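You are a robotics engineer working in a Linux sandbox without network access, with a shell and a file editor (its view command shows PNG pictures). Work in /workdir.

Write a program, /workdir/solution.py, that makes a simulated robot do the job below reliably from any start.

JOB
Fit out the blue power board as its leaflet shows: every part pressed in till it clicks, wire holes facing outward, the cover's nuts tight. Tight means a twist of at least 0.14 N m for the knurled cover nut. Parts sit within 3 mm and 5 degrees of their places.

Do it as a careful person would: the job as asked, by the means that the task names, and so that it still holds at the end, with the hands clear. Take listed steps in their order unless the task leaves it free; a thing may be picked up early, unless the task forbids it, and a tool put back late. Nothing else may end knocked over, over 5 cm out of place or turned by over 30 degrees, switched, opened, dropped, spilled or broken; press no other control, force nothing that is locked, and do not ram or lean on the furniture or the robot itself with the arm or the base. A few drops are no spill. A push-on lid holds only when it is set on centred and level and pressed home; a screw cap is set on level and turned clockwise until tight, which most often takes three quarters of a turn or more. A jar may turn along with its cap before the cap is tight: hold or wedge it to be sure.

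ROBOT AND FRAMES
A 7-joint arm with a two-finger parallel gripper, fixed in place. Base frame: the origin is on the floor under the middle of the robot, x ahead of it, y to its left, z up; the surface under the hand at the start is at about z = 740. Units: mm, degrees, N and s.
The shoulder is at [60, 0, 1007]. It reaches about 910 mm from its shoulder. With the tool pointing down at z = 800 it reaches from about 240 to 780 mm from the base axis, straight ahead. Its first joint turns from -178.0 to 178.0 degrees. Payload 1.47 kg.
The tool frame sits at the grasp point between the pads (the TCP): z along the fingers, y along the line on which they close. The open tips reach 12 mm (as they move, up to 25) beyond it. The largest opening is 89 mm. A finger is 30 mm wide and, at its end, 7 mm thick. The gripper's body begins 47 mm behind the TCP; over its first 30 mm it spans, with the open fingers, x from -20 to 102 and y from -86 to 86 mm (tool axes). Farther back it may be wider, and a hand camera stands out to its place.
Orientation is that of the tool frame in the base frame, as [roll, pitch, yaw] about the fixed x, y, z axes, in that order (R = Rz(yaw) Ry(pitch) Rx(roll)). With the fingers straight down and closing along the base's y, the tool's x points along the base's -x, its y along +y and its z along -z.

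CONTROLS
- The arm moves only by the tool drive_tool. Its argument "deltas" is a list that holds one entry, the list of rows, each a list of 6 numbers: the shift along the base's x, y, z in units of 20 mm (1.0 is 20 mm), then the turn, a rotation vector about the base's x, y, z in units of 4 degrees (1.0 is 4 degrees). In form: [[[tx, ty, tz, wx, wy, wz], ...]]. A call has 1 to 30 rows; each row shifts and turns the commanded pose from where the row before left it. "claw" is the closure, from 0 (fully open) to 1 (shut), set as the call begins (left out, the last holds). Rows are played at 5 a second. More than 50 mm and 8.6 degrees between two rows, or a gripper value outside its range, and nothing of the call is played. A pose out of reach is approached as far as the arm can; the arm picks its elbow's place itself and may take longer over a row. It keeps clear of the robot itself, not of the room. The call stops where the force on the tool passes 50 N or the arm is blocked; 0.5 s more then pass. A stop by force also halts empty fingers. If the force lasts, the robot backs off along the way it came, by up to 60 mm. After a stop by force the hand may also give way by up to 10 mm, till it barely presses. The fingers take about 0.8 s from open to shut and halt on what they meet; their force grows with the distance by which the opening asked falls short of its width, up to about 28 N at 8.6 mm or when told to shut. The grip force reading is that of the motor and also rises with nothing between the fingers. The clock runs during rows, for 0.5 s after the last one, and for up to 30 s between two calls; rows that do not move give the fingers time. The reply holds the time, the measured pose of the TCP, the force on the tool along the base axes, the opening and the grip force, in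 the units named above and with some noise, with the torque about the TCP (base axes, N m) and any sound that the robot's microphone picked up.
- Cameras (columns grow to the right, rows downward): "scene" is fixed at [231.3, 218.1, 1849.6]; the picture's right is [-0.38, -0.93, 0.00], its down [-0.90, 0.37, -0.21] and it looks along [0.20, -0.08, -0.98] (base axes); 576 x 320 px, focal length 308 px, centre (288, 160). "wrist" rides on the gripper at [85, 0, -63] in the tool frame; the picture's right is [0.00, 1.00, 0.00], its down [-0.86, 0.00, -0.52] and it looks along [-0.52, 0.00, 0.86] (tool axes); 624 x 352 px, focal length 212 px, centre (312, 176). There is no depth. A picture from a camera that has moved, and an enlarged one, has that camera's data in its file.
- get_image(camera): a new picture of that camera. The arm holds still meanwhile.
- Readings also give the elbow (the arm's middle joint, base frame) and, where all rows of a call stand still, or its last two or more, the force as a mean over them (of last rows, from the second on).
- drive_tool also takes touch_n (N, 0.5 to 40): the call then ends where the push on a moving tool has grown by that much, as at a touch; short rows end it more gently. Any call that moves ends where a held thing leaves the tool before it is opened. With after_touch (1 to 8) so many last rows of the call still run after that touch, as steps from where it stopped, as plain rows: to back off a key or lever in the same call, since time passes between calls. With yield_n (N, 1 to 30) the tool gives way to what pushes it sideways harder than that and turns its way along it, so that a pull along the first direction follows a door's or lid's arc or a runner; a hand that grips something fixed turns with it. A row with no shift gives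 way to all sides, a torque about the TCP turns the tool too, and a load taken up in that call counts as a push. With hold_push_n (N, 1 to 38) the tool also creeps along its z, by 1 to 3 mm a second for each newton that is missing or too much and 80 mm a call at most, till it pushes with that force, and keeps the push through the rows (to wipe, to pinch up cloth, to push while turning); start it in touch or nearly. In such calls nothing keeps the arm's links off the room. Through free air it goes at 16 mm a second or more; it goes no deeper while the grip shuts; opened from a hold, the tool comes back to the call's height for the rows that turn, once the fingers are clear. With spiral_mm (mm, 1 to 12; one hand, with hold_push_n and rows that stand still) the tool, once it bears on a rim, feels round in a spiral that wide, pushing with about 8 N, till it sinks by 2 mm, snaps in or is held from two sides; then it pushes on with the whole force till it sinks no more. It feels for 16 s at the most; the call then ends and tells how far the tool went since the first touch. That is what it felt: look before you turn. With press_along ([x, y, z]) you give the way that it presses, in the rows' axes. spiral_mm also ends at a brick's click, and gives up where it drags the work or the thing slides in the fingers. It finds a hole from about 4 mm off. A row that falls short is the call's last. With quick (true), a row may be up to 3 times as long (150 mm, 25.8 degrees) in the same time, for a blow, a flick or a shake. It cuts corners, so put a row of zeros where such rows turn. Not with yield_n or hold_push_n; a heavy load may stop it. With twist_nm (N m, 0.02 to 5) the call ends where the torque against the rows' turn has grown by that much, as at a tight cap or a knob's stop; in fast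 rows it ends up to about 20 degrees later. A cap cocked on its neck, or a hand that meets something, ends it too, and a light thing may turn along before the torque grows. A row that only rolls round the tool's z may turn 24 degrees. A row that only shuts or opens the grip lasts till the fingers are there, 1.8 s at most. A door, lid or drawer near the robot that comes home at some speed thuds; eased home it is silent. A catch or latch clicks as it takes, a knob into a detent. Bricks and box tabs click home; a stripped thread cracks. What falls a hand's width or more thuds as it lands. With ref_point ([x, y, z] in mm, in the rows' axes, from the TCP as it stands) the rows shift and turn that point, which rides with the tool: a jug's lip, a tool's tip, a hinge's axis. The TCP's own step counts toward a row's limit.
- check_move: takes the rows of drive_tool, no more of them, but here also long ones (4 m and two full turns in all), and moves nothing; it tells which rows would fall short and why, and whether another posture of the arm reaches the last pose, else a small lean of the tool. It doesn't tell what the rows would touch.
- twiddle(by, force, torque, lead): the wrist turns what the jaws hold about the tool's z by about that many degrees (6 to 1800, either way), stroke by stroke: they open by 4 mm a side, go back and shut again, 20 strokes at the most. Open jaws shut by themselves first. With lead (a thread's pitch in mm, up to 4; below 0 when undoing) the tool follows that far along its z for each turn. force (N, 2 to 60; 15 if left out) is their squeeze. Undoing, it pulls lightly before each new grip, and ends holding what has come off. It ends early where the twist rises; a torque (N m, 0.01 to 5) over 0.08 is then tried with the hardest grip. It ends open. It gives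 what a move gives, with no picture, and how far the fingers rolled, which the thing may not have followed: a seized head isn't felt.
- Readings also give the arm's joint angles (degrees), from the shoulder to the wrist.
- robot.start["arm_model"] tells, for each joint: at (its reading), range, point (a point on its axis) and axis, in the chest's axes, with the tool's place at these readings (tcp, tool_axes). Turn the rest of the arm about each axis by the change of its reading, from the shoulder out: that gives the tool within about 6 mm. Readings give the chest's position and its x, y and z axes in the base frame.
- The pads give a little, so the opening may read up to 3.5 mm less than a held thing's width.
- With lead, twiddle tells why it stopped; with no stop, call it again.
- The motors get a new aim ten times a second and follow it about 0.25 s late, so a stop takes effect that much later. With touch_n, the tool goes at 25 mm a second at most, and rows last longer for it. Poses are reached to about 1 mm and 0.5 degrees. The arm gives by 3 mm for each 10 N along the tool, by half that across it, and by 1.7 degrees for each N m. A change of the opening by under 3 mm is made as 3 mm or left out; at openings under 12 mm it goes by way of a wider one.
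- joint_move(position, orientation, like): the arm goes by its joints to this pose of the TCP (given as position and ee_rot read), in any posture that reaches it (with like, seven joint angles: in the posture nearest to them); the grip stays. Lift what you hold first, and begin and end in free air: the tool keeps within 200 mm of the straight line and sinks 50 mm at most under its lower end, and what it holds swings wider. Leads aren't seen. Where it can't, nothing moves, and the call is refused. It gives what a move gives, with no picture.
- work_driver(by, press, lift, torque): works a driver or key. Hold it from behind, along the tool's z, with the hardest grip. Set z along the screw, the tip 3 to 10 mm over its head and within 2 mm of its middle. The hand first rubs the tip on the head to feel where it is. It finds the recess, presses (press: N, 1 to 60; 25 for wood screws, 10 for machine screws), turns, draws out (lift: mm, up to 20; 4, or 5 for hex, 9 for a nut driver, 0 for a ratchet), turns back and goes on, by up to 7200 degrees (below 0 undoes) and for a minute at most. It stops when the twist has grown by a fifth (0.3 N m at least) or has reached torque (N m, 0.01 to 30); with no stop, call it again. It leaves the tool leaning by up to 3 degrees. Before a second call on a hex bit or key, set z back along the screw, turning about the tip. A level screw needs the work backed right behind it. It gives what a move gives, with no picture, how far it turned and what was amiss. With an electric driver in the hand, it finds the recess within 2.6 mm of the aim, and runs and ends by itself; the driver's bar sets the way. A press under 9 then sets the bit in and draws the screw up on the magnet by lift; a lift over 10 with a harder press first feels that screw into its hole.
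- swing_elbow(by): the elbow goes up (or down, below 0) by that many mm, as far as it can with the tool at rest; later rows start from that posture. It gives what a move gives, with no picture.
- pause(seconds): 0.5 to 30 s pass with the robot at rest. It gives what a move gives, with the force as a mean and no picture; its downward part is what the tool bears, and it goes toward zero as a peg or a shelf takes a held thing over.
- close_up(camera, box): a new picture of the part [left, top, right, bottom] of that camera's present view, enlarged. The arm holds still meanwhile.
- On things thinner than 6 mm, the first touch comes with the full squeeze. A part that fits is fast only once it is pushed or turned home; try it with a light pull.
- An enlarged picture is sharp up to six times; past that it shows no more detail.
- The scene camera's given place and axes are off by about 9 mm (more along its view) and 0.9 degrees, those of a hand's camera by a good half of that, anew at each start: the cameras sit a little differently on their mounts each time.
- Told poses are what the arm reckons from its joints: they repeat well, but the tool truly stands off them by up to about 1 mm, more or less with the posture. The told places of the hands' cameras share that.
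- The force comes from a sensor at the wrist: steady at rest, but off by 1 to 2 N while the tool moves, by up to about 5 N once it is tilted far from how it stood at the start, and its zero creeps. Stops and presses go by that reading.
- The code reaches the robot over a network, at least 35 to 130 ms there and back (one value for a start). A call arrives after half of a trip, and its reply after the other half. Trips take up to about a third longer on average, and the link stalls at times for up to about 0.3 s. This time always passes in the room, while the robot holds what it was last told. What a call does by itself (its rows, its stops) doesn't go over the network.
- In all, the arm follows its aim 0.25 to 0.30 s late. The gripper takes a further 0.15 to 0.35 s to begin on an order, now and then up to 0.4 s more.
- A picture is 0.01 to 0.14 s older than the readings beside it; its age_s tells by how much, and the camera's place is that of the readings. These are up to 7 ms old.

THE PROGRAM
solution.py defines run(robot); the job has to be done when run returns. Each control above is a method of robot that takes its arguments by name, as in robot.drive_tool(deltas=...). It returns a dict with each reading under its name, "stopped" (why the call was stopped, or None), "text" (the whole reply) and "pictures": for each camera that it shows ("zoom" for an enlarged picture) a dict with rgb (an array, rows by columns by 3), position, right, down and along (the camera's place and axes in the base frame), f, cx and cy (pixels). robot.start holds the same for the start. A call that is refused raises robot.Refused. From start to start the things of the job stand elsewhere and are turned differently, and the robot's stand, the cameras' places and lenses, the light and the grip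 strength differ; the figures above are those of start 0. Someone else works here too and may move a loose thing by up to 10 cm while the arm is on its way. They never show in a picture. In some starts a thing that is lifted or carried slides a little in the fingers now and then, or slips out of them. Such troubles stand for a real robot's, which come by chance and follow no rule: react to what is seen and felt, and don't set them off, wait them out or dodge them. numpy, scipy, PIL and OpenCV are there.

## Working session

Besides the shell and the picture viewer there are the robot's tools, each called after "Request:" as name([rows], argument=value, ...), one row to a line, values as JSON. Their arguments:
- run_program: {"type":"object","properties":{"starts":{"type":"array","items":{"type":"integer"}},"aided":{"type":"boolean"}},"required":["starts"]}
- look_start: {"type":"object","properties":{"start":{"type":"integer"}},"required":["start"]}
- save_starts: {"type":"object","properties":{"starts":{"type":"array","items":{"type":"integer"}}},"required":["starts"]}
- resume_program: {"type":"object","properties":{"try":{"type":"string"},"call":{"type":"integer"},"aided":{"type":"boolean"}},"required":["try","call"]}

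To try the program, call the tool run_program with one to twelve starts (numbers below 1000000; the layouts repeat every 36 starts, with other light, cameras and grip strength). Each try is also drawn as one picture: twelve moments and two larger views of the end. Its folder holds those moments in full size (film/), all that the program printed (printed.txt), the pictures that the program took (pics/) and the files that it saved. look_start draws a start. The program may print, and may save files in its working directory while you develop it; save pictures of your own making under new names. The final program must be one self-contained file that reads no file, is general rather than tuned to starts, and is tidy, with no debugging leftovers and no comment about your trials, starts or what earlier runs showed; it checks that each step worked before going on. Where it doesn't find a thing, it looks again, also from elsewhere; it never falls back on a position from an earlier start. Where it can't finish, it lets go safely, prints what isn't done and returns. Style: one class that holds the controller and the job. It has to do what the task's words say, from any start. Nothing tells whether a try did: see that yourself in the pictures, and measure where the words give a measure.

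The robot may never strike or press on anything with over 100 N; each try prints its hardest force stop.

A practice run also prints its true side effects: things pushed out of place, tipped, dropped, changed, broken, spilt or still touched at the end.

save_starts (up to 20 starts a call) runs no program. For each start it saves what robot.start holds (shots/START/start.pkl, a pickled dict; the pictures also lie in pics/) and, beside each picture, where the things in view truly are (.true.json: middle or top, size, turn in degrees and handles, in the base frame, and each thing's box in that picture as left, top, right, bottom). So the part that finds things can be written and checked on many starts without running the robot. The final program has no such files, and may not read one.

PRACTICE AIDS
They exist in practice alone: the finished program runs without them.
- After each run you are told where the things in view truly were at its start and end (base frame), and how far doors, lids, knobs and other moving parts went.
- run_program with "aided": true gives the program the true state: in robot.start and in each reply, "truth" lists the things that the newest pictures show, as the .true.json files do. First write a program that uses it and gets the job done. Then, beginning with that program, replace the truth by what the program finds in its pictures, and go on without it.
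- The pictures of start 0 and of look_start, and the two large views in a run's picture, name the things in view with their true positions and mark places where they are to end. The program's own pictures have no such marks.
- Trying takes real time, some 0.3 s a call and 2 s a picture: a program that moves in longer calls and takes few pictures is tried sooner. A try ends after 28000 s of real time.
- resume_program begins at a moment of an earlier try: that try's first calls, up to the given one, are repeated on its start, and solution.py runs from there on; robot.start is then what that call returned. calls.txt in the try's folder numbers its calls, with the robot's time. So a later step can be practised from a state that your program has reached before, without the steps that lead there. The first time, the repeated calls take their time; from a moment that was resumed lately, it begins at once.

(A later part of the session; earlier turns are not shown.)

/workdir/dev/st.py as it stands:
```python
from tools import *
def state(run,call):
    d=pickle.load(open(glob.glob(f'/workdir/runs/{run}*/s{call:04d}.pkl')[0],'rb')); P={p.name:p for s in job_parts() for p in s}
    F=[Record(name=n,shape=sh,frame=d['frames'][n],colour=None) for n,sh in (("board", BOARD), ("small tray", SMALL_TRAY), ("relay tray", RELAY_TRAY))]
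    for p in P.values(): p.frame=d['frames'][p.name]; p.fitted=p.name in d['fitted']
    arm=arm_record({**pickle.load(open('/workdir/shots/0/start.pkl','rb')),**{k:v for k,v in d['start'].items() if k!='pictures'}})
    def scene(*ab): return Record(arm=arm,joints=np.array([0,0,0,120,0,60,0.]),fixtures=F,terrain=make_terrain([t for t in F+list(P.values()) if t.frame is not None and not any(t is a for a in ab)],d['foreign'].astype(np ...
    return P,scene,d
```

```bash
cd /workdir; cat dev/src/h_plan.py
```

```text
# ---------------------------------------------------------------- what stands in the way

def skin(shape):
    """Points all over a shape, with the space about its pins and the lead-ins of its sockets."""
    if shape.skin is None:
        boxes = shape.boxes.copy()
        boxes[:, 1, 2] = np.maximum(boxes[:, 1, 2], 0)
        if shape.plate:
            boxes[:, 0, 2] = boxes[:, 1, 2] = boxes[:, 1, 2] + 0.7 * (boxes[:, 1, 2] > 10)
        shape.skin = np.vstack([box_points(box, 0.7) for box in boxes])
    return shape.skin


def widened(heights, reach):
    return cv2.dilate(heights, cv2.getStructuringElement(cv2.MORPH_ELLIPSE, (2 * reach + 1,) * 2))


def footprint(things, margin):
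    """Where these things stand, in cells of 4 mm."""
    mask = np.zeros((EXTENT / 4).astype(int), np.uint8)
    for thing in things:
        mask[cells(mask, carry(thing.frame, skin(thing.shape)))] = 1
    return widened(mask, margin // 4) > 0


def strangers(heights, things):
    """What of the carved heights is no known thing's fringe. What has no back to be seen is the
    leaflet, which leans away, or a wall; the rest is low kit."""
    solid = (heights > 0) & ~footprint(things, 8) & (bulky(heights) | ~footprint(things, 16))
    solid = ndimage.binary_opening(solid, np.ones((3, 3)))
    closed = ndimage.binary_closing(np.pad(solid, 4, mode="edge"), np.ones((7, 7)))[4:-4, 4:-4]
    behind = np.cumsum(np.logical_and.accumulate(closed[::-1], 0)[::-1], 0)
    beside = np.logical_and.accumulate(closed[:, ::-1], 1)[:, ::-1] & (table_grid(4, 0)[..., 1] > 450)
    heights = np.where(behind, 8 + 8.5 * behind, np.minimum(heights, 36) * solid)
    return np.where(beside, 600, heights).astype(np.float32)


def trimmed(foreign, point):
    """A map of unknown things with a cell of their margin taken off about a point."""
    return np.where(length(table_grid(4, 0)[..., :2] - point[:2]) < 60, -widened(-foreign, 1), foreign)


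def out_of_bounds(foreign):
    """Where no part is looked for: deep in the leaflet or a wall, and in or beyond other kit."""
    kit = (foreign > 0) & (foreign <= 36) & (table_grid(4, 0)[..., 1] < 0)
    kit = ndimage.binary_opening(ndimage.binary_closing(kit, np.ones((3, 3))), np.ones((15, 15)))
    beyond = np.logical_or.accumulate(kit[:, ::-1], 1)[:, ::-1]
    return ndimage.binary_erosion(beyond | (foreign > 36), iterations=3, border_value=1)


def make_terrain(things, foreign):
    """Heights above the table: as they are, and widened for fingers, hand and arm to keep away by."""
    grid = table_grid(4, TABLE)
    before = (grid[..., 0] < 290) & (np.abs(grid[..., 1]) < 450) & bulky(foreign)
    fine = np.roll(np.kron(foreign * ~before, np.ones((4, 4), np.float32)), (-2, -2), (0, 1))
    for thing in things:
        points = carry(thing.frame, skin(thing.shape))
        np.maximum.at(fine, cells(fine, points), (points[:, 2] - TABLE).astype(np.float32))
    coarse = widened(fine, 2)[::4, ::4].copy()
    low = np.where(fine > 60, -widened(-fine, 7), fine)  # fingertips find room under the leaflet's edge
    return Record(fine=fine, snug=widened(low, 1), roomy=widened(fine, 4), wide=widened(coarse, 4),
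                  arm=widened(coarse, 15), room=4 * ndimage.distance_transform_edt((coarse == 0) & ~before),
                  inland=4 * ndimage.distance_transform_edt(foreign == 0))


def clearance(heights, points):
    """How high the lowest of these points (the last axis but one) is above a map of heights."""
    return (points[..., 2] - TABLE - heights[cells(heights, points)]).min(-1)


def hand_room(terrain, tools, openings, fingers="snug"):
    """How high the hand is above what is under it, at any of these openings."""
    room = np.inf
    for opening in openings:
        tips, rest = hand_points(round(opening))
        room = np.minimum(room, clearance(getattr(terrain, fingers), carry(tools, tips)))
    return np.minimum(room, clearance(terrain.roomy, carry(tools, rest)) - 2.5)


def reachable(arm, terrain, tools):
    """The postures for these tool poses, and which of them the arm can take clear of everything."""
    joints, good = postures(arm, tools)
    return joints, good & (arm_room(arm, terrain, joints) > 0)


def arm_room(arm, terrain, joints):
    points = forward(arm, joints)[1]
    forearm = points[:, 5, None] + np.linspace(0, 1, 5)[:, None] * (points[:, 3] - points[:, 5])[:, None]
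    return clearance(terrain.arm, forearm) - 60


# ---------------------------------------------------------------- grasps

FIT, STAND, LAY, FETCH = range(4)
STEEPEST, PAD = 67.5, 15.0
RISKY = 8  # a grasp that costs more is put off till the part has been shoved into the open


def bearing_spots(shape, frame, closing):
    """Points of a part's body that the pads may bear on, and the width of a patch of them all."""
    low, high = shape.body
    way = closing @ frame[:3, :3]
    if shape.radial and abs(way[2]) < 0.5:
        return np.linspace(Z * low[2], Z * high[2], 25), high[2] - low[2]
    across = np.argmax(np.abs(way))
    if shape is MODULE and across == 1:
        low, high = shape.boxes[0]
    steps = (np.mgrid[:9, :9].reshape(2, -1).T - 4) / 9 * (0.5 if across == 2 else 1)
    spots = np.insert(steps, across, 0, 1) * (high - low)
    return spots + (low + high) / 2, np.sqrt(np.prod(np.delete(np.ptp(spots, axis=0), across))) * 9 / 8


def jaw_options(part):
    """Ways to close the jaws on a part: the direction, the part's pose once they have squared it,
    the corners that they have to span, and a cost."""
    shape, frame = part.shape, part.frame
    body, middle = box_corners(shape.body), carry(frame, shape.body.mean(0))
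    if shape.radial:
        level = unit(np.cross(frame[:3, 2], Z + 0.001 * X))
        for angle in range(0, 180, 15):
            closing = turn(frame[:3, 2] * angle) @ level
            if abs(closing[2]) < 0.55:
                yield closing, frame, shape.hulls[0], 3 * abs(closing[2])
    for k in (2,) if shape.radial else (1,) if shape is COVER else (0, 1, 2):
        axis, corners, cost = frame[:3, k], shape.corners if k == 2 else body, 5.0 * (k == 2)
        slope = abs(90 - angle_between(axis, Z))
        if 3 < slope < 42:
            yield axis, frame, corners, cost + slope / 25
        for skew in (0, -14, 14, -28, 28)[:1 if shape is COVER else 5] * bool(slope < 25):
            closing = turn(Z * skew) @ unit(axis * (1, 1, 0))
            spin = aligning(axis, closing)
            yield (closing, pose(middle - spin @ middle, spin) @ frame, corners,
                   cost + (slope > 3) * (0.5 + slope / 30) + abs(skew) / 3.5)


def grasp_rotations(closing, axis):
    """The tool's rotations with its jaws along closing, and the way up between its pads."""
    up = unit(Z - closing * closing[2])
    side = np.cross(closing, up)
    along = np.degrees(np.arctan2(axis @ side, axis @ up))
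    backs = [np.cos(a) * up + np.sin(a) * side for a in np.radians(np.r_[-67, -60:61:7.5, 67, -64, 64, along])]
    return up, side, np.array([np.c_[np.cross(back, jaws), jaws, -back] for back in backs
                               if angle_between(back, Z) < STEEPEST for jaws in (closing, -closing)])


@lru_cache(maxsize=256)
def hand_corners(opening):
    return np.vstack([box_corners(box) for box in list(hand_boxes(opening)) + HAND_REAR])


def resting_ways(shape, held, width):
    """How a part can be put down from these holds, which differ by shifts only: the purpose, the side
    that is then up, their costs, and from which of them the hand gets it near enough to the table."""
    sides = [X, -X, unit(X - Z), unit(-X - Z)] if shape is FUSE else [X, -X, Y, -Y]
    if shape.radial:
        sides = [unit(-held[0, 2, :3] * (1, 1, 0) + 1e-6 * X)]
    corners = hand_corners(round(width))
    for purpose, up in [(STAND, Z)] * shape.stands + [(LAY, side) for side in sides] + [(FETCH, -Z)]:
        way = held[0, :3, :3] @ up
        tilt = angle_between(way, -Z)
        if tilt < STEEPEST + 2 and abs(way[1]) < 0.3:
            underside = held[:, :3, 3] @ way + (shape.corners @ up).min()
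            room = (corners @ way - 2.5 * (corners[:, 2] < -20)).min() - underside
            fall = np.maximum(0, 1.2 * (purpose == STAND) - room)
            cost = 4.5 * purpose + max(0, tilt - 30) / 12 + fall / 2 + (-0.9 < up[2] < 0)
            yield purpose, up, cost, fall < (11 if purpose == LAY else 0.5)


def upright(shape, held):
    """Whether a hold is square, and lets the hand stand steeply enough to fit the part from above."""
    square = abs(held[1, 2]) < 0.08 and (shape.radial or np.abs(held[1, :2]).max() > 0.993)
    return square and angle_between(held[:3, 2], -Z) < (36 if shape.pins else 13)


def grasps_of(part, arm, terrain):
    """The ways to take a part that seem clear of the terrain, in bundles that differ by shifts only."""
    shape = part.shape
    for closing, squared, corners, cost in jaw_options(part):
        reach = carry(part.frame, corners) @ closing
        width, centre = np.ptp(carry(squared, corners) @ closing), carry(squared, shape.body.mean(0))
        centre = centre + closing * ((reach.min() + reach.max()) / 2 - centre @ closing)
        spots, patch = bearing_spots(shape, squared, closing)
        spots, tip = carry(squared, spots), tip_of(width)
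        up, side, rotations = grasp_rotations(closing, squared[:3, 2])
        within_reach = reachable(arm, terrain, pose(centre - rotations[:, :, 2] * tip, rotations))[1]
        top, depths = (spots @ up).max(), np.array([4.5, 7.5, 10, 13, 17, 21.0])
        sag = width / 2 * abs(part.frame[:3, :3] @ (closing @ squared[:3, :3]) @ up)
        offsets = np.arange(-16, 16.1, 1 if shape is FUSE else 2)
        for rotation in rotations[within_reach]:
            drop = PAD * abs(rotation[:, 0] @ up)
            deepest = pose(centre + offsets[:, None] * side + up * (top - depths[-1] + drop - centre @ up)
                           - rotation[:, 2] * tip, rotation)
            for play, fingers, dear in ((10, "roomy", 0), (9, "snug", 0.8), (4.5, "snug", 2.0)):
                opening = np.ptp(reach) + play
                lift = (0.6 - hand_room(terrain, deepest, (width, opening), fingers)) / up[2]
                lifts = np.maximum(lift[:, None], depths[-1] - depths)
                tools = shifted(deepest[:, None], lifts[..., None] * up)
                local = (spots - up * sag - tools[..., None, :3, 3]) @ rotation
                inset = 2.5 if len(spots) == 25 else 0
                borne = (np.abs(local[..., 0]) < PAD - inset) & (local[..., 2] < tip - 0.3 - inset * drop / PAD)
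                size = patch * borne.mean(-1) ** (1 if inset else 0.5)
                aside = np.abs(np.sum(borne * (local[..., 0] - local[..., 0].mean(-1, keepdims=True)), -1)
                               / np.maximum(borne.sum(-1), 1))
                costs = (cost + dear + 14 / np.maximum(size, 0.1) + 3 * np.maximum(0, 4.4 - size) + 0.08 * aside
                         + 0.02 * np.abs(local[..., 0].mean(-1)) + 0.5 * (lift[:, None] > lifts - 0.1)
                         + max(0, angle_between(rotation[:, 2], -Z) - 58) / 16)
                fresh = np.diff(lifts, prepend=99) < -0.5
                good = (size > 3.2) & fresh & (local[..., 2].min(-1) > tip - 36)
                if good.any():
                    yield Record(tools=tools[good], costs=costs[good], squared=squared, width=width,
                                 span=np.ptp(reach), opening=opening, up=up, fingers=fingers)
                if lift.min() < 1:
                    break


def seats_of(part, board):
    """The poses in which a part is fitted."""
    yaws = range(0, 360, 30 if part.shape is NUT else part.shape.alike)
    return np.array([board.frame @ part.seat @ flat_pose(0, 0, 0, yaw) for yaw in yaws])


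def cheapest(arm, terrain, joints, tools, costs, count=150):
    """The index of the tool pose that costs least, the way there included, among those within reach."""
    order = np.argsort(costs)
    for first in range(0, min(len(order), 6 * count), count):
        batch = order[first:first + count]
        there, good = reachable(arm, terrain, np.concatenate([tools[batch], shifted(tools[batch], Z * 60)]))
        good = good.reshape(2, -1).all(0)
        if good.any():
            total = costs[batch] + np.abs(there[:len(batch)] - joints).max(1) / 120 + strain(arm, there[:len(batch)])
            return batch[np.argmin(np.where(good, total, np.inf))]
    return None


def strain(arm, joints):
    """A cost for postures near the ends of the joints' ranges."""
    return np.maximum(0, 1 - np.minimum(joints - arm.limits[:, 0], arm.limits[:, 1] - joints).min(1) / 20)


def fitting_costs(scene, part, held, width, grace=0.0):
    """For each way that a part may sit (rows) and each of these holds: a cost, which grows with how far
    the hand keeps the part from its seat, and is infinite where the socket wouldn't catch it."""
    shape, tools = part.shape, seats_of(part, scene.fixtures[0])[:, None] @ inverse(held)
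    short = -hand_room(scene.terrain, tools, (width, width + 5))
    costs = 1.0 * (hand_room(scene.terrain, shifted(tools, Z * shape.caught), (width + 6,), "roomy") < 0)
    tilt = angle_between(held[:, :3, 2], -Z)
    if shape.pins:
        return np.where(short < shape.caught + grace, costs + tilt / 14 + 0.5 * np.maximum(0, short + 1), np.inf)
    tips = carry(inverse(held), [(side * PAD, 0, tip_of(width)) for side in (-1, 1)])
    return np.where((short < 6) & (tips[..., 2].min(-1) > 1.8 - grace), costs + tilt / 3, np.inf)


def seat_for(scene, part, held, width, grace=0.0):
    """The pose in which to fit a part that is held so, or None."""
    if not upright(part.shape, held):
        return None
    frames, costs = seats_of(part, scene.fixtures[0]), fitting_costs(scene, part, held[None], width, grace)[:, 0]
    good = np.isfinite(costs)
    best = cheapest(scene.arm, scene.terrain, scene.joints, shifted(frames[good], Z * 6) @ inverse(held), costs[good])
    return None if best is None else frames[good][best]


def free_spots(scene, count=24):
    """Places on the bare table with room about them, each with a cost; near ones are better."""
    grid, terrain = table_grid(4, TABLE), scene.terrain
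    costs = np.maximum(0, 105 - terrain.room) / 25 + np.maximum(0, 130 - terrain.inland) / 50 + 99 * (terrain.room < 36)
    costs += np.abs(length(grid[..., :2]) - 470) / 60
    for end in (scene.fixtures[0].frame, forward(scene.arm, scene.joints[None])[0][0]):
        costs += length(grid[..., :2] - end[:2, 3]) / 350
    spots = []
    for _ in range(count):
        best = np.unravel_index(np.argmin(costs), costs.shape)
        spots.append((grid[best].astype(float), costs[best]))
        costs[length(grid - grid[best]) < 45] = 999
    return [spot for spot in spots if spot[1] < 99]


def next_grasps(shape, frames, up, tilt):
    """For a part at rest with this side up: tool poses, so far off the vertical, that would right it."""
    centres, tools = carry(frames, shape.body.mean(0)), []
    centres[:, 2] = np.maximum(TABLE + 1, centres[:, 2] - 5)
    for way in [Z] if abs(up[2]) < 0.8 else [X, -X, Y, -Y]:
        outward = frames[:, :3, :3] @ way
        rotations = turn(Z * bearing_of(-outward)[:, None]) @ turn(Y * -tilt) @ DOWN
        tools.append(pose(centres + rotations @ (PAD + 0.7, 0, -25), rotations))
    return np.stack(tools, 1)


def place_for(scene, shape, held, width, up):
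    """The pose in which to set a held part down on the table with this side up, or None."""
    terrain = scene.terrain
    rest = pose(Z * -(shape.corners @ up).min(), aligning(up, Z) if up[2] > -0.99 else turn(X * 180))
    rest[:2, 3] -= carry(rest, shape.middle)[:2]
    places = [(flat_pose(*spot, yaw) @ rest, cost) for spot, cost in free_spots(scene) for yaw in range(0, 360, 20)]
    if not places:
        return None
    frames, costs = map(np.array, zip(*places))
    lift = np.maximum(0, -hand_room(terrain, frames @ inverse(held), (width, width + 10), "roomy"))
    lift += 99 * (clearance(terrain.wide, carry(frames, skin(shape)[::len(skin(shape)) // 200])) < -0.5)
    good = lift < min(lift.min(), 13) + 0.5
    frames, costs = shifted(frames, lift[:, None] * Z)[good], costs[good]
    if up[2] < 0.5 and good.any():
        strains = 0
        for tilt in (60, 67):
            ahead = next_grasps(shape, frames, up, tilt).reshape(-1, 4, 4)
            joints, fine = reachable(scene.arm, terrain, ahead)
            fine &= reachable(scene.arm, terrain, shifted(ahead, Z * 70))[1]
            fine &= hand_room(terrain, ahead, (shape.radius * 2 + 10,), "roomy") > 0
            strains = strains + np.where(fine, 3 * strain(scene.arm, joints), 8).reshape(len(frames), -1)
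        costs += strains.min(1)
    best = cheapest(scene.arm, terrain, scene.joints, frames @ inverse(held), costs)
    return None if best is None else frames[best]


def choose_grasp(scene, part, to_fit=True):
    """The grasp that brings a part nearest to being fitted, or None."""
    shape, choices = part.shape, []
    for bundle in grasps_of(part, scene.arm, scene.terrain):
        held = inverse(bundle.tools) @ bundle.squared
        risks = bundle.costs + sum(3.0 for failed in part.failed if gap(failed, bundle.tools[0])[1] < 25)
        ways = list(resting_ways(shape, held, bundle.width))
        if to_fit and upright(shape, held[0]):
            costs = fitting_costs(scene, part, held, bundle.width)
            if np.isfinite(costs).any():
                tools = shifted(seats_of(part, scene.fixtures[0]), Z * 20) @ inverse(held[0])
                cost = costs[reachable(scene.arm, scene.terrain, tools)[1]].min(0, initial=np.inf)
                ways.append((FIT, Z, cost + gap(bundle.squared, part.frame)[1] / 3, np.isfinite(cost)))
        for purpose, _, cost, good in ways:
            total = risks + cost + 2 * part.aims.count(purpose) + (risks > RISKY) * 2 * risks
            best = np.flatnonzero(good)[np.argsort(total[good])][:3]
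            choices += [(total[k], purpose, bundle, bundle.tools[k], held[k], risks[k]) for k in best]
    for cost, purpose, bundle, tool, held, risk in sorted(choices, key=lambda choice: choice[0])[:600]:
        path = shifted(tool, np.array([0, 6, 12, 24, 40])[:, None] * bundle.up)
        if (hand_room(scene.terrain, path, (bundle.opening,), bundle.fingers).min() > 0
                and reachable(scene.arm, scene.terrain, path[::4])[1].all()
                and (purpose != FIT or seat_for(scene, part, held, bundle.width) is not None)):
            return Record(tool=tool, held=held, purpose=purpose, cost=cost, risk=risk, width=bundle.width,
                          span=bundle.span, opening=bundle.opening, up=bundle.up)
    return None


def roomier_ways(terrain, part, least):
    """Level shifts that take a part toward where it has at least so much more room, each with its worth."""
    shape = part.shape
    points = carry(part.frame, skin(shape)[::len(skin(shape)) // 300])
    middle, floor = carry(part.frame, shape.body.mean(0)), points[:, 2].min() - TABLE
    points[:, :2] += 0.22 * (middle - points)[:, :2]
    walls, ledge = (-widened(-terrain.fine, reach) for reach in (1, 5))
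    room = np.minimum(ndimage.distance_transform_edt(terrain.snug < max(0, floor) + 3), shape.radius + 14)
    spans = np.arange(0, 130, 4.0)
    for way in turn(Z * np.arange(0, 360, 15)[:, None])[:, :, 0]:
        above = clearance(walls, points + spans[:, None, None] * way)
        ends = middle + spans[:, None] * way
        inland = terrain.inland[cells(terrain.inland, ends)]
        free = np.logical_and.accumulate((above > min(0, above[0]) - 1) & (inland >= min(inland[0], 45)))
        worth = room[cells(room, ends)] - spans / 16 - np.maximum(0, length(ends[:, :2]) - 740) / 4
        worth[1:] -= 5 * np.logical_or.accumulate(ledge[cells(ledge, ends[1:])] < floor - 3)
        best = 3 + np.argmax(np.where(free, worth, -np.inf)[3:])
        if free[best] and worth[best] > worth[0] + least:
            yield worth[best], way * min(spans[best], 70)
            if spans[best] > 44:
                yield worth[best] - 4, way * 36


def choose_shove(scene, part, least):
    """How to shove a part into the open with one finger of the open hand, which is rolled so that the
    other finger stays high: the pose to begin in, the hand's way and the part's; or None."""
    terrain, shape, choices = scene.terrain, part.shape, []
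    points, middle = carry(part.frame, skin(shape)), carry(part.frame, shape.body.mean(0))
    top, crowded = points[length(points[:, :2] - middle[:2]) < 6, 2].max(), Record(**vars(terrain))
    crowded.snug = terrain.snug.copy()
    for spread in sphere_points(14) * (1.8, 1.8, 0):
        np.maximum.at(crowded.snug, cells(crowded.snug, points + spread), (points[:, 2] - TABLE).astype(np.float32))
    holds = [(yaw, tilt, edge, side) for yaw in range(0, 360, 30) for side in (-1, 1)
             for tilt, edge in ((0, 0), (0, 12), (0, -12), (18, -15), (-18, 15), (38, -15), (-38, 15))]
    yaws, tilts, edges, sides = np.array(holds).T
    leaning_hands = turn(Z * yaws[:, None]) @ DOWN @ turn(X * 10 * sides[:, None]) @ turn(Y * tilts[:, None])
    tips = np.c_[edges, sides * (WIDEST / 2 + 3.5), np.full(len(holds), tip_of(WIDEST))]
    fitting = (leaning_hands[:, 0, 2] > -0.4) & (leaning_hands[:, 0, 2] < 0.2)
    for worth, way in sorted(roomier_ways(terrain, part, least), key=lambda pair: -pair[0]):
        if len(choices) > 400:
            break
        hands, along = turn(Z * bearing_of(way)) @ leaning_hands[fitting], unit(way)
        rear = ((middle - points) @ along).max()
        for back in (5, 8, 13, 21):
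            tools = pose(middle - along * (rear + back) - np.einsum("nij,nj->ni", hands, tips[fitting]), hands)
            path = shifted(tools[:, None], np.linspace(0, 1, 15)[:, None] * (way + along * back))
            lift = 0.5 - np.minimum(hand_room(crowded, tools, (WIDEST,)), hand_room(terrain, path, (WIDEST,)).min(1))
            bite = np.minimum(top - middle[2] - lift, 6)
            costs = (1.5 * (6 - bite) - 3 * np.abs(along @ hands)[:, 1] + np.abs(edges[fitting]) / 10
                     + back / 8 - worth / 3)
            choices += [(costs[k], shifted(tools[k], Z * lift[k]), way + along * (back - 3), way)
                        for k in np.flatnonzero(bite > 2.2)]
    for _, tool, stroke, way in sorted(choices, key=lambda choice: choice[0])[:300]:
        if reachable(scene.arm, terrain, shifted(tool, np.array([Z * 60, Z * 0, stroke])))[1].all():
            return Record(tool=tool, stroke=stroke, way=way)
    return None


def on_support(shape, frame, terrain):
    """A pose that was seen to sink into the table or a tray's floor, or to float just over it, put onto it."""
    corners = carry(frame, np.vstack(shape.hulls + [shape.corners[shape.corners[:, 2] < 0]]))
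    floor = TABLE + np.minimum(-widened(-terrain.fine, 3)[cells(terrain.fine, corners)], TRAY_TOP)
    sunk = (floor - corners[:, 2]).max()
    return shifted(frame, Z * sunk * (sunk > -1.2))


# ---------------------------------------------------------------- viewpoints and routes

def in_the_open(terrain, tools, opening, load=None):
    """How high the hand, and the points of what it carries, are above all that is near them."""
    points = hand_points(round(opening))[1][::2]
    points = np.vstack([points, hand_corners(round(opening))] + ([] if load is None else [load]))
    return clearance(terrain.wide, carry(tools, points))


def viewpoints(scene, mount, point, radius, distance, count):
    """Tool poses from which the camera sees a ball about a point from different sides."""
    ways = np.array([turn(Z * azimuth) @ turn(Y * polar)[:, 2]
                     for polar in (12, 32, 46) for azimuth in range(0, 360, 30)])
    spans = np.arange(radius, distance, 3.0)
    hidden_by = -clearance(scene.terrain.snug, point + spans[:, None] * ways[:, None])
    tools, looks, costs = [], [], []
    for way, blocked in zip(ways, hidden_by):
        for yaw in (0, 60, -60, 120, -120, 180):
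            for far in (1, 1.3):
                tool = viewing_pose(mount, point + way * distance * far, point, bearing_of(point) + yaw)
                x, y, z = carry(inverse(tool @ mount), point)
                ball = carry(inverse(tool), point + 0.8 * radius * sphere_points(12))
                framed = abs(x) < 0.75 * z and -0.6 * z < y < 0.3 * z
                if framed and not hidden(ball, mount[:3, 3], hand_boxes(WIDEST)).any():
                    tools.append(tool)
                    looks.append(way)
                    costs.append(np.clip(blocked + 3, 0, 9) / 3 + 3 * (far - 1) + abs(x / z) / 2)
    tools, looks, costs = map(np.array, (tools, looks, costs))
    joints, good = reachable(scene.arm, scene.terrain, tools)
    good &= in_the_open(scene.terrain, tools, WIDEST) > 25
    chosen, last, spread = [], scene.joints, np.full(len(tools), 48.0)
    for _ in range(count * good.any()):
        total = costs + strain(scene.arm, joints) + np.abs(joints - last).max(1) / 130 - spread / 12
        best = np.argmin(np.where(good, total - (not chosen) * (looks[:, 2] < 0.9), np.inf))
        chosen.append(tools[best])
        last, spread = joints[best], np.minimum(spread, angle_between(looks, looks[best]))
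    return chosen


def way_out(scene, tool, opening, load, height):
    """Tool poses that lead up to a height and then away from tall things, ending in the open."""
    lowest = carry(tool, np.vstack([hand_corners(round(opening)), load]))[:, 2].min()
    above = shifted(tool, Z * max(0, TABLE + height - lowest))
    inward = unit((np.array([430, 0, 0]) - above[:3, 3]) * (1, 1, 0))
    tries = shifted(above, np.array([inward * far + Z * up for far in (0, 25, 50, 90, 140) for up in (0, 30)]))
    room = np.minimum(in_the_open(scene.terrain, tries, opening, load) - 15, 0)
    return [above, tries[np.argmax(room - 99 * ~reachable(scene.arm, scene.terrain, tries)[1])]]


def route_to(scene, target, opening, load):
    """Postures that lead from the arm's present one to a pose in the open, clear of everything."""
    arm, last, best = scene.arm, postures(scene.arm, target[None])[0][0], (-np.inf, None)
    ends = forward(arm, np.array([scene.joints, last]))[0][:, :3, 3]
    reaches = length(ends[:, :2])
    for inward, up in ((0, 0), (40, 50), (100, 120), (170, 220)):
        shares = np.maximum(reaches - inward, np.minimum(reaches, 380)) / reaches
        stops = [bent_to(arm, joints, end * (share, share, 1) + Z * up)
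                 for joints, end, share in zip((scene.joints, last), ends, shares) if up]
        route = [scene.joints]
        for stop in stops + [last]:
            route += joint_route(arm, route[-1], stop)
        path = np.vstack([np.linspace(a, b, int(np.abs(b - a).max() / 4) + 2) for a, b in zip(route, route[1:])])
        room = min(in_the_open(scene.terrain, forward(arm, path)[0], opening, load).min(),
                   arm_room(arm, scene.terrain, path).min() + 20)
        best = max(best, (room, route[1:]), key=lambda pair: pair[0])
        if room > 10:
            break
    return best[1]
```

```bash
cd /workdir/dev; grep -n "\.soft\|\.rgb\|view\.colour\|\.tinge\|likeness\b" src/*.py debug.py | grep -v "def " | cut -c1-170; cat ed.py; cat /tmp/reg.py; cat debug.py
```

```text
src/d_view.py:139:        dark = cv2.erode(view.soft.max(2), np.ones((5, 5), np.uint8)) < 90
src/d_w_colour.py:13:    smooth = np.vstack([view.soft[::4, ::4][length(view.dx[::4, ::4]) + length(view.dy[::4, ::4]) < 5 * view.grain]
src/d_w_colour.py:31:    view.colour = view.soft / cast
src/d_w_colour.py:32:    view.chroma = chroma_of(view.colour)
src/d_w_colour.py:33:    view.tinge = cv2.GaussianBlur(view.chroma - chroma_of(view.colour[..., 1:2] * TABLE_TINT), (0, 0), 1.0)
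src/d_w_colour.py:34:    like = length(view.tinge) < 0.085
src/d_w_colour.py:35:    view.light = float(np.median(view.colour[..., 1][like])) if like.mean() > 0.15 else light
src/d_w_colour.py:36:    view.bare = like & (view.colour[..., 1] > 0.3 * view.light)
src/d_w_colour.py:37:    view.likeness, view.backdrop, view.explained = {}, np.zeros(like.shape, np.uint8), np.zeros(like.shape, np.uint8)
src/d_w_colour.py:53:        mask = np.ones(view.rgb.shape[:2], np.uint8)
src/d_w_colour.py:67:    view.likeness, view.screens = {}, []
src/d_w_colour.py:88:    if colour not in view.likeness:
src/d_w_colour.py:95:            like *= np.clip(length(view.tinge) / 0.12 - 0.8, 0, 1)
src/d_w_colour.py:98:        masked = (view.backdrop == tone_of(colour)) & ((colour != "grey") | (view.colour[..., 1] < 0.65 * view.light))
src/d_w_colour.py:99:        view.likeness[colour] = np.where(masked, np.minimum(like, 0.52), like).astype(np.float32)
src/d_w_colour.py:100:    return view.likeness[colour]
src/e_search.py:37:    layers.append(cut(likeness(view, colour)[window]))
src/e_search.py:128:        area = np.sum(likeness(view, colour)[body] - 0.5)
src/e_search.py:131:            area += np.sum(likeness(view, shape.metal)[blades] - 0.4)
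src/e_search.py:133:        fills += [likeness(view, colour)[body].mean()] if body.any() else []
src/e_search.py:191:            white, rest = (sample(view.colour, project(view, carry(frame, line))[0]).min(1) for line in (stripe, top))
src/e_search.py:226:            brightness = np.log(np.median(view.colour[mask].max(1)) / view.light)
src/g_world.py:113:    maps, _ = mosaic(views, lambda view: np.dstack([view.tinge @ (1, -1) * view.bare, view.bare]), 3, TABLE + 9)
src/g_world.py:154:        return likeness(view, colour)
src/g_world.py:156:    bright = strange & (view.colour[..., 0] > 2 * np.median(view.colour[masked][:, 0]) + 10)
src/g_world.py:159:    return np.where(masked, 0.75 * marks / (marks + 0.08), likeness(view, colour))
src/g_world.py:165:    before = np.log(sample(old.soft, project(old, on_level(view, pixels, TABLE + 10))[0]) + 10)
src/g_world.py:166:    now, near = np.log(view.soft + 10), np.ones((5, 5), np.uint8)
src/g_world.py:174:    return view.changed * np.minimum(1, 2 * likeness(view, colour))
debug.py:6:    if img is None: img=(255*(view.rgb/255.)**(1/1.4)).astype(np.uint8)
debug.py:20:        ims.append(v.rgb if im is None else im)
import glob
def sub(old,new,count=1):
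    hits=[f for f in glob.glob('/workdir/dev/src/*.py')+['/workdir/dev/debug.py'] if old in open(f).read()]
    assert len(hits)==1 and (count==0 or open(hits[0]).read().count(old)==count),(old[:70],hits,[open(h).read().count(old) for h in hits])
    s=open(hits[0]).read(); open(hits[0],'w').write(s.replace(old,new))
def block(first,until,new):
    """replace from the text first up to (not including) the text until"""
    hits=[f for f in glob.glob('/workdir/dev/src/*.py')+['/workdir/dev/debug.py'] if first in open(f).read()]
    assert len(hits)==1,(first,hits); s=open(hits[0]).read(); assert s.count(first)==1,first
    a=s.index(first); b=len(s) if until is None else s.index(until,a+len(first)); open(hits[0],'w').write(s[:a]+new+s[b:])
import sys; sys.path.insert(0,'/workdir/dev')
from st import *
np.set_printoptions(suppress=True,precision=3,linewidth=200)
P,scene,d=state('026_start56',186)
for n in ('orange fuse','6 pole terminal','grey relay'):
    g=choose_grasp(scene(P[n]),P[n]); print(n,g.cost,g.tool[:3,3])
p=choose_shove(scene(P['orange fuse']),P['orange fuse'],3); print(p and (p.way,p.tool[:3,3]))
s=scene(); print([t[:3,3] for t in viewpoints(s,d['mount'],np.array([700,-200,750.]),12,185,3)])
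print(route_to(s,pose((700,300,800),DOWN),88.8,np.zeros((0,3)))); print(way_out(s,pose((800,-100,770),DOWN),88.8,np.zeros((0,3)),75)[1][:3,3])
r=rec('026_start56',8); F=s.fixtures
for f in F: f.frame=r.things[f.name]
for v in r.views: add_backdrop(v,F)
miss=[P[n] for n in ('orange fuse','6 pole terminal','grey relay','left nut')]
for p in miss: p.frame=None
h=carve(r.views); take_stock(r.views,miss,[],signs_of,0.85,bulky(h)|footprint(F[:1],0),np.zeros(h.shape)); print([None if p.frame is None else p.frame[:3,3] for p in miss])


import pickle,time
np.set_printoptions(suppress=True,precision=1,linewidth=200)
def draw(view,shape,frame,img=None,color=(255,0,255)):
    if img is None: img=(255*(view.rgb/255.)**(1/1.4)).astype(np.uint8)
    idx,p,c=seen_edges(shape,carry(inverse(frame),view.camera[:3,3])); P=carry(frame,p); sc=view.screens; view.screens=[]; g=in_sight(view,P); view.screens=sc
    T=shape.tangent[idx]@frame[:3,:3].T*shape.span[idx,None]*.18
    for a,b in zip(project(view,(P-T)[g])[0],project(view,(P+T)[g])[0]):
        cv2.line(img,tuple((a*16).astype(int).tolist()),tuple((b*16).astype(int).tolist()),color,1,cv2.LINE_AA,4)
    return img
D=Record(n=0,s=None,t=time.time(),calls=0)
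def pack(v): return dict(png=cv2.imencode('.jpg',v.rgb[...,::-1],[1,96])[1],tool=v.tool,camera=v.camera,f=v.f,centre=v.centre,opening=v.opening)
def keep(tag,views,draws,**more):
    D.n+=1; ims=[]
    for v in views[:3]:
        im=None
        for sh,f in draws:
            if f is not None: im=draw(v,sh,f,im)
        ims.append(v.rgb if im is None else im)
    cv2.imwrite(f'x{D.n:03d}_{tag}.jpg',np.hstack(ims)[...,::-1])
    pickle.dump(dict(views=[pack(v) for v in views],things={t.name:t.frame for t in D.s.things()},cast=D.s.cast,part=D.part,**more),open(f'x{D.n:03d}_{tag}.pkl','wb')); return f'x{D.n:03d}'
def fmt(x):
    if isinstance(x,(float,np.floating)): return f'{x:.2f}'.rstrip('0').rstrip('.')
    if isinstance(x,(list,tuple,np.ndarray)): return '['+' '.join(fmt(round(float(y),1) if isinstance(x,np.ndarray) and np.ndim(y)==0 else y) for y in x)+']'
    return str(x)
def log(*a): print(f"[{D.calls} {D.s.reply['clock']:.0f}s {time.time()-D.t:.0f}]",*map(fmt,a),flush=True)
def spy(name):
    def deco(after):
        old=globals()[name]
        def new(*a,**k):
            r=old(*a,**k); after(r,*a,**k); return r
        globals()[name]=new
    return deco
def rel(a,b): return a[:3,3]-b[:3,3],turn_vector(a[:3,:3]@b[:3,:3].T)
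@spy('match_closely')
def _(r,views,part,spot):
    n=keep('insp',views,[(part.shape,r and r.frame)],prior=part.frame,name=part.name,got=r and r.frame)
    if r: log(n,'insp',part.name,carry(r.frame,part.shape.middle),'up',r.frame[2,:3].round(2).tolist(),'low',carry(r.frame,part.shape.corners)[:,2].min()-740,'sc',r.score,r.share,r.fill,'lead',D.lead,'shade',shade_of(views,r).round(2).tolist())
    else: log(n,'insp NONE',part.name,spot)
@spy('match_nearby')
def _(r,views,fx): log('  near',fx.name,*(['NONE'] if r is None else rel(r,fx.frame)))
@spy('best_turn')
def _(r,views,f): D.lead=stripe_sign(views,r) if r.shape is RELAY else 0
@spy('match_cover')
def _(r,views,frame): log(keep('cover',views,[(COVER,r and r.frame)],prior=frame),'cover',r and (r.frame[:3,3],yaw_of(r.frame),r.share))
@spy('last_change')
def _(r,view,part):
    f=part.frame if r is None else r@part.frame; log(keep('last',[view],[(part.shape,f)],prior=part.frame,name=part.name),'last',*(['NONE'] if r is None else rel(f,part.frame)),edge_support([view],part.shape,f)[1])
@spy('match_held')
def _(r,views,shape,held,downs): log(keep('held',views,[(shape,views[0].tool@r[0])],prior=held,got=r[0],downs=downs),'held',*rel(r[0],held),r[1])
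@spy('sharpen_board')
def _(r,views,frame): log(keep('sharp',views,[(BOARD,r)],prior=frame),'sharp',*rel(r,frame),edge_support(views[:1],BOARD,r)[1])
@spy('match_seated')
def _(r,view,shape,seat): log(keep('seated',[view],[(shape,None if r is None else seat@r)],seat=seat),'seated',*(['NONE'] if r is None else rel(r,np.eye(4))))
@spy('choose_grasp')
def _(g,scene,part,*a): log('grasp',part.name,g and ('FSLK'[g.purpose],round(g.cost,1),'risk',round(g.risk,1),'tilt',round(angle_between(g.tool[:3,2],-Z)),'w',round(g.width,1),round(g.opening,1),'jaws',(g.held[1,:3]).round(1).tolist()))
@spy('fit_mount')
def _(r,views,told): log('mount',*rel(r[0],told),r[1])
class Counted:
    def __init__(s,r): s.r=r; s.start=r.start; s.Refused=r.Refused
    def __getattr__(s,n):
        def f(**k):
            D.calls+=1
            try: r=getattr(s.r,n)(**k)
            except s.r.Refused as e: log('REFUSED',n,str(e)[:150]); raise
            h=[l for l in r['text'].split('\n') if l.startswith('heard')]; st=r.get('stopped')
            if (h and 'snap' not in h[0]) or st and 'changed by as much' not in st or n=='twiddle': log('  !',n,h,st and st[:110],r.get('position'),r.get('fingers rolled',''),r.get('ft_torque') if n=='twiddle' else '')
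            if 'truth' in r: D.truth=r['truth']
            return r
        return f
class Debug(BoardFitter):
    def __init__(s,r): D.s=s; D.part=None; super().__init__(Counted(r))
    def advance(s,part):
        if time.time()-D.t>CAP or part.name in SKIP or ONLY and not any(o in part.name for o in ONLY): part.rounds=999; return False
        D.part=part.name; log('==',part.name,part.rounds)
        pickle.dump(dict(calls=D.calls,told=s.told,start=D.start,mount=s.mount,q=s.mount_quality,cast=s.cast,foreign=s.foreign.astype(np.uint16),stale=s.stale,frames={t.name:t.frame for t in s.fixtures+s.parts},fitted=[p.name for p in s.parts if p.fitted]),open(f's{D.calls:04d}.pkl','wb'))
        try: return super().advance(part)
        except (Trouble,s.robot.Refused): raise
        except Exception:
            import traceback; print('BUG',traceback.format_exc()[-900:]); part.rounds+=4; raise Trouble('bug')
    def do_step(s,parts): return super().do_step(parts) or GO_ON
    def find_parts(s,views,older):
        before={p.name:p.frame for p in s.parts}; super().find_parts(views,older); D.n+=1
        pickle.dump(dict(views=[pack(v) for v in views],before=before,things={t.name:t.frame for t in s.things()},cast=s.cast,fitted=[p.name for p in s.parts if p.fitted]),open(f'x{D.n:03d}_survey.pkl','wb'))
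        log(f'x{D.n:03d} survey missing',[t.name for t in s.fixtures+s.parts if t.frame is None],'new',[(p.name,p.frame[:3,3].round().tolist()) for p in s.parts if p.frame is not None and not p.fitted and p.frame is not before[p.name] and D.n>1])
    def see_board(s,*views):
        b=s.board.frame; f=None
        try: f=super().see_board(*views); return f
        finally: log(keep('board',list(views),[(BOARD,b if f is None else f)],prior=b,hold=s.hold and s.hold.frame),'board',*(['NONE'] if f is None else rel(f,b)),edge_support(views,BOARD,b if f is None else f)[1])
    def touch(s,target,*a):
        c=s.clicks; r=super().touch(target,*a); log('  touch',r,s.tool[:3,3]-target[:3,3],s.force,'zero',s.zero,'SNAP'*(s.clicks>c)); return r
    def push(s,height,rim,limit,firm=False):
        L=[]; c=s.clicks; p0=s.tool[:3,3]
        def h():
            v=height(); t=f'{v:.1f}:{s.force[2]:.0f}'+(f'({s.tool[0,3]-p0[0]:.1f},{s.tool[1,3]-p0[1]:.1f})' if s.force[2]>12 else '')
            if not L or L[-1]!=t: L.append(t)
            return v
        super().push(h,rim,limit,firm); log('  push',' '.join(L),'SNAP' if s.clicks>c else 'no snap',round(height(),1),s.force)
    def shove(s,part,p): log('drag',part.name,p.way,p.stroke,'tilt',round(angle_between(p.tool[:3,2],-Z)),unit(p.way)@p.tool[:3,:3]); super().shove(part,p); log('  shoved to',carry(part.frame,part.shape.middle))
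    def measure_fixture(s,f): b=f.frame; super().measure_fixture(f); log('fixture',f.name,f.frame[:2,3],round(yaw_of(f.frame),1),*rel(f.frame,b))
    def level_camera(s,k): super().level_camera(k); log('  level',k)
    def grip(s,o):
        super().grip(o)
        if o==0: log('  shut',s.opening,s.force)
    def let_go(s,p): log('  let go',(s.tool@s.hold.frame)[:3,3],'tilt',angle_between(s.tool[:3,2],-Z)); super().let_go(p)
def run(robot):
    if RESUME:
        d=pickle.load(open(RESUME,'rb')); st=d.get('start') or pickle.load(open('/workdir/shots/0/start.pkl','rb'))
        robot.start={**robot.start,**{k:st[k] for k in ('pictures','arm_model','chest position','chest axes')}}
    D.start={k:robot.start[k] for k in ('arm_model','chest position','chest axes')}; D.start['pictures']=dict(wrist={**robot.start['pictures']['wrist'],'rgb':np.broadcast_to(np.uint8(0),robot.start['pictures']['wrist']['rgb'].shape)[...,:1]})
    s=CLASS(robot)
    if RESUME:
        s.mount,s.mount_quality,s.cast,s.foreign,s.stale=d['mount'],d['q'],d['cast'],d['foreign'].astype(np.float32),d['stale']; D.calls=d['calls']
        s.told=d.get('told',s.told); s.levelled=5
        for t in s.fixtures+s.parts: t.frame=d['frames'][t.name]
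        for p in s.parts: p.fitted=p.name in d['fitted']
    s.fit_out()
    print(' \n'*1200)
RESUME=None
CAP=3600
ONLY=()
SKIP=()
GO_ON=True
CLASS=Debug
```

```bash
cd /workdir/dev; cat src/a_geom.py src/f_arm.py; cat exp7.py; cat lg.sh
```

```text
"""Fits out the blue power board: fuses, cover, nuts, relays, buzzer, module and terminals."""
from functools import lru_cache
from itertools import product
from types import SimpleNamespace as Record

import cv2
import numpy as np
from scipy import ndimage
from scipy.optimize import linear_sum_assignment
from scipy.spatial.transform import Rotation

# ---------------------------------------------------------------- poses (4 x 4, mm and degrees)

X, Y, Z = np.eye(3)


def turn(vector):
    """The rotation matrix of a rotation vector, or of several."""
    return Rotation.from_rotvec(vector, degrees=True).as_matrix()


def turn_vector(matrix):
    return Rotation.from_matrix(matrix).as_rotvec(degrees=True)


def pose(position=(0, 0, 0), rotation=None):
    position = np.asarray(position, float)
    rotation = np.eye(3) if rotation is None else np.asarray(rotation)
    out = np.zeros(np.broadcast_shapes(position.shape[:-1], rotation.shape[:-2]) + (4, 4))
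    out[..., :3, :3], out[..., :3, 3], out[..., 3, 3] = rotation, position, 1
    return out


def flat_pose(x, y, z, yaw):
    return pose((x, y, z), turn(Z * yaw))


def inverse(frame):
    return np.linalg.inv(frame)


def carry(frame, points):
    """Points of a frame, or of several frames, in the outer frame."""
    points = np.asarray(points, float)
    if points.ndim == 1:
        return frame[..., :3, :3] @ points + frame[..., :3, 3]
    if frame.ndim == 2:
        return points @ frame[:3, :3].T + frame[:3, 3]
    rows = frame[..., :3, :].reshape(-1, 4) @ np.vstack([points.T, np.ones(len(points))])
    return np.swapaxes(rows.reshape(frame.shape[:-2] + (3, len(points))), -1, -2)


def shifted(frame, shift):
    return pose(frame[..., :3, 3] + shift, frame[..., :3, :3])


def unit(vector):
    return vector / np.maximum(np.linalg.norm(vector, axis=-1, keepdims=True), 1e-9)


def length(vector):
    return np.linalg.norm(vector, axis=-1)


def angle_between(a, b):
    return np.degrees(np.arccos(np.clip(np.sum(unit(a) * unit(b), -1), -1, 1)))


def yaw_of(frame):
    return np.degrees(np.arctan2(frame[..., 1, 0], frame[..., 0, 0]))


def gap(a, b):
    """How far apart two poses are: mm and degrees."""
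    return length(a[:3, 3] - b[:3, 3]), length(turn_vector(a[:3, :3] @ b[:3, :3].T))


def aligning(a, b):
    """The smallest rotation that takes direction a to direction b."""
    return turn(unit(np.cross(a, b)) * angle_between(a, b))


# ---------------------------------------------------------------- the arm's kinematics

DOWN = np.diag([1.0, -1.0, -1.0])


def hand_down(yaw):
    """The fingers straight down, with the camera toward that bearing."""
    return turn(Z * yaw) @ DOWN


def bearing_of(point):
    return np.degrees(np.arctan2(point[..., 1], point[..., 0]))


def wrapped(angle):
    return (angle + 180) % 360 - 180


def arm_record(start):
    model = start["arm_model"]
    chest = pose(start["chest position"], np.array(start["chest axes"], float).T)
    return Record(at=np.array(model["at"]), limits=np.array(model["range"]), points=carry(chest, model["point"]),
                  axes=unit(np.array(model["axis"]) @ chest[:3, :3].T),
                  tool=chest @ pose(model["tcp"], Rotation.from_matrix(np.array(model["tool_axes"]).T).as_matrix()))


def forward(arm, joints):
    """For rows of joint angles: the tool's poses, and each joint's point and axis."""
    frame, points, axes = np.tile(np.eye(4), (len(joints), 1, 1)), [], []
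    for k in range(7):
        points.append(carry(frame, arm.points[k]))
        axes.append(frame[:, :3, :3] @ arm.axes[k])
        rotation = turn((joints[:, k, None] - arm.at[k]) * arm.axes[k])
        frame = frame @ pose(arm.points[k] - rotation @ arm.points[k], rotation)
    return frame @ arm.tool, np.stack(points, 1), np.stack(axes, 1)


def postures(arm, tools):
    """Joint angles with the elbow up for these tool poses, and which of them the arm takes with ease."""
    wrist = tools[:, :3, 3] - 247 * tools[:, :3, 2]
    bearing = bearing_of(wrist)
    local = np.swapaxes(turn(Z * bearing[:, None]), 1, 2) @ tools[:, :3, :3]
    joints = np.tile([0.0, 0, 0, 125, 0, 55, 0], (len(tools), 1))
    joints[:, 0] = bearing
    joints[:, 6] = -np.degrees(np.arctan2(local[:, 1, 0] + local[:, 0, 1], local[:, 0, 0] - local[:, 1, 1]))
    freedom = np.array([1, 1, 0.02, 1, 0.6, 1, 1])
    for step in range(30):
        frame, points, axes = forward(arm, joints)
        twist = np.radians(turn_vector(tools[:, :3, :3] @ np.swapaxes(frame[:, :3, :3], 1, 2)))
        error = np.c_[tools[:, :3, 3] - frame[:, :3, 3], 200 * twist]
        if step == 29 or length(error).max() < 0.2:
            break
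        rows = np.concatenate([np.cross(axes, frame[:, None, :3, 3] - points), 200 * axes], 2) * freedom[:, None]
        square = np.swapaxes(rows, 1, 2) @ rows + np.eye(6) * 150
        change = np.degrees(rows @ np.linalg.solve(square, error[..., None]))[..., 0] * freedom
        joints += change * np.minimum(1, 25 / (np.abs(change).max(1, keepdims=True) + 1e-9))
        joints[:, 3] = np.maximum(joints[:, 3], 30)
    joints[:, 6] = wrapped(joints[:, 6])
    room = np.minimum(joints - arm.limits[:, 0], arm.limits[:, 1] - joints).min(1)
    return joints, (length(error) < 1.5) & (room > 5) & (np.abs(joints[:, 4]) < 110)


def bent_to(arm, joints, position):
    """The posture with the same wrist that has the TCP at this position."""
    joints = joints.copy()
    for _ in range(12):
        frame, points, axes = forward(arm, joints[None])
        rows = np.cross(axes[0], frame[0, :3, 3] - points[0])[[0, 1, 3]]
        change = np.linalg.solve(rows @ rows.T + np.eye(3) * 900, rows @ (position - frame[0, :3, 3]))
        joints[[0, 1, 3]] += np.clip(np.degrees(change), -15, 15)
        joints = np.clip(joints, arm.limits[:, 0] + 2, arm.limits[:, 1] - 2)
    return joints


def joint_route(arm, first, last, depth=3):
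    """Postures that lead to the last one, so that the TCP keeps near an even arc round the base."""
    a, middle, b = forward(arm, np.array([first, (first + last) / 2, last]))[0][:, :3, 3]
    wanted = (a + b) / 2
    wanted[:2] *= (length(a[:2]) + length(b[:2])) / 2 / length(wanted[:2])
    if depth == 0 or length(middle - wanted) < 35 and middle[2] > wanted[2] - 12 and np.abs(last - first)[0] < 70:
        return [last]
    via = bent_to(arm, (first + last) / 2, wanted)
    return joint_route(arm, first, via, depth - 1) + joint_route(arm, via, last, depth - 1)


def viewing_pose(mount, eye, point, yaw):
    """The tool's pose, with its camera side toward that bearing, that has the camera look at a point."""
    back = (eye - point) @ turn(Z * yaw)
    rotation = turn(Z * yaw) @ turn(Y * np.clip(np.degrees(np.arctan2(back[0], back[2])) - 26, -42, 45)) @ DOWN
    return pose(eye - rotation @ mount[:3, 3], rotation)


def survey_stations(aside):
    """Camera places and the points that they look at, to and fro over the table; aside is in degrees."""
    rings = [(340, 440, (-50, -25, 0, 25, 50)), (490, 500, (46, 23, 0, -23, -46)),
             (630, 560, (-45, -27, -9, 9, 27, 45)), (780, 600, (36, 18, 0, -18, -36))]
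    for reach, stand, bearings in rings:
        for bearing in bearings:
            eye = turn(Z * (bearing + aside))[:, 0] * stand + Z * (TABLE + 335)
            eye[1] = np.clip(eye[1], -350, 350)
            yield eye, turn(Z * (bearing + aside))[:, 0] * reach + Z * TABLE, bearing + aside


class Exp(Debug):
    def fit_out(s):
        s.survey(0)
        if any(p.frame is None for p in s.parts): s.survey(9)
        T={t['name']:np.array(t['centre']) for t in s.robot.start.get('truth',[])} if isinstance(s.robot.start.get('truth'),list) else {}
        W={'six':'6','two':'2','finned':'module','round':'buzzer','clear':'cover'}
        for n,c in T.items():
            w=n.split(); nm=W.get(w[0],w[0]); nm=nm if nm in('module','buzzer','cover') else nm+' '+('pole terminal' if 'pole' in n else w[-1])
            for p in s.parts:
                if p.name==nm and (p.frame is None or length(carry(p.frame,p.shape.middle)[:2]-c[:2])>14): log('WRONG',nm,c,None if p.frame is None else p.frame[:3,3])
        log('all',[(p.name[:9],p.frame[:2,3].round().astype(int).tolist()) for p in s.parts if p.frame is not None])
        inl=s.scene().terrain.inland
        def awk(p):
            m=carry(p.frame,p.shape.middle); r=length(m[:2]); return max(r-815,315-r,(35+p.shape.radius-inl[cells(inl,m)])*2)
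        todo=sorted([p for p in s.parts if p.frame is not None and p.shape is not COVER],key=lambda p:-awk(p))
        log('awk',[(p.name,round(awk(p))) for p in todo[:5]])
        for p in [p for p in todo[:2] if awk(p)>0]:
            D.part=p.name
            for k in range(5):
                if time.time()-D.t>CAP: return
                log('==',p.name,k+1)
                pickle.dump(dict(calls=D.calls,told=s.told,start=D.start,mount=s.mount,q=s.mount_quality,cast=s.cast,foreign=s.foreign.astype(np.uint16),stale=s.stale,frames={t.name:t.frame for t in s.fixtures+s.parts},fitted=[]),open(f's{D.calls:04d}.pkl','wb'))
                try:
                    if s.stale or p.frame is None: s.survey(0)
                    if p.frame is None: break
                    s.inspect(p)
                    if s.take(p,False): s.put_down(); print('MOVED'); break
                except (Trouble,s.robot.Refused) as t: print(f'{p.name}: {t}'); s.free_hand()
CLASS=Exp
CAP=700
#!/bin/bash
# short digest of a run's log
for d in /workdir/runs/$1*; do echo "#### $d"; python3 - $d <<'P'
import sys,re
out=[];cur=None
for l in open(sys.argv[1]+'/printed.txt'):
    l=l.rstrip()
    if not l.strip(): continue
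    m=re.match(r'\[(\d+) (\d+)s (\d+)\] +(.*)',l); t=m.group(4) if m else l
    if m: last=m
    if t.startswith('=='):
        n=t[3:].rsplit(' ',1)[0]
        if n!=cur: out.append(f'\n{m.group(1)} {n}:'); cur=n
    elif t.startswith('grasp'): g=re.search(r'\[(\w) ([\d.]+)',t); out.append(' '+(g.group(1)+str(round(float(g.group(2)))) if g else 'NOGRASP'))
    elif t.startswith("drag"): out.append(" D")
    elif t.startswith('push'): out.append('*' if 'SNAP' in t else '.')
    elif 'survey' in t: out.append(' <'+t.replace('survey ','').replace('missing [] ','').replace('new []','')[:110]+'>')
    elif 'twiddle' in t: out.append('T' if 'rose to the torque' in t else 't')
    elif 'REFUSED' in t: out.append(' REF')
    elif t.startswith('!') and 'left the tool' not in t: out.append(' !('+t[2:60]+')')
    elif not m: out.append(' {'+t.split(': ',1)[-1][:70]+'}')
print(''.join(out),last.groups()[:3])
P
done
```

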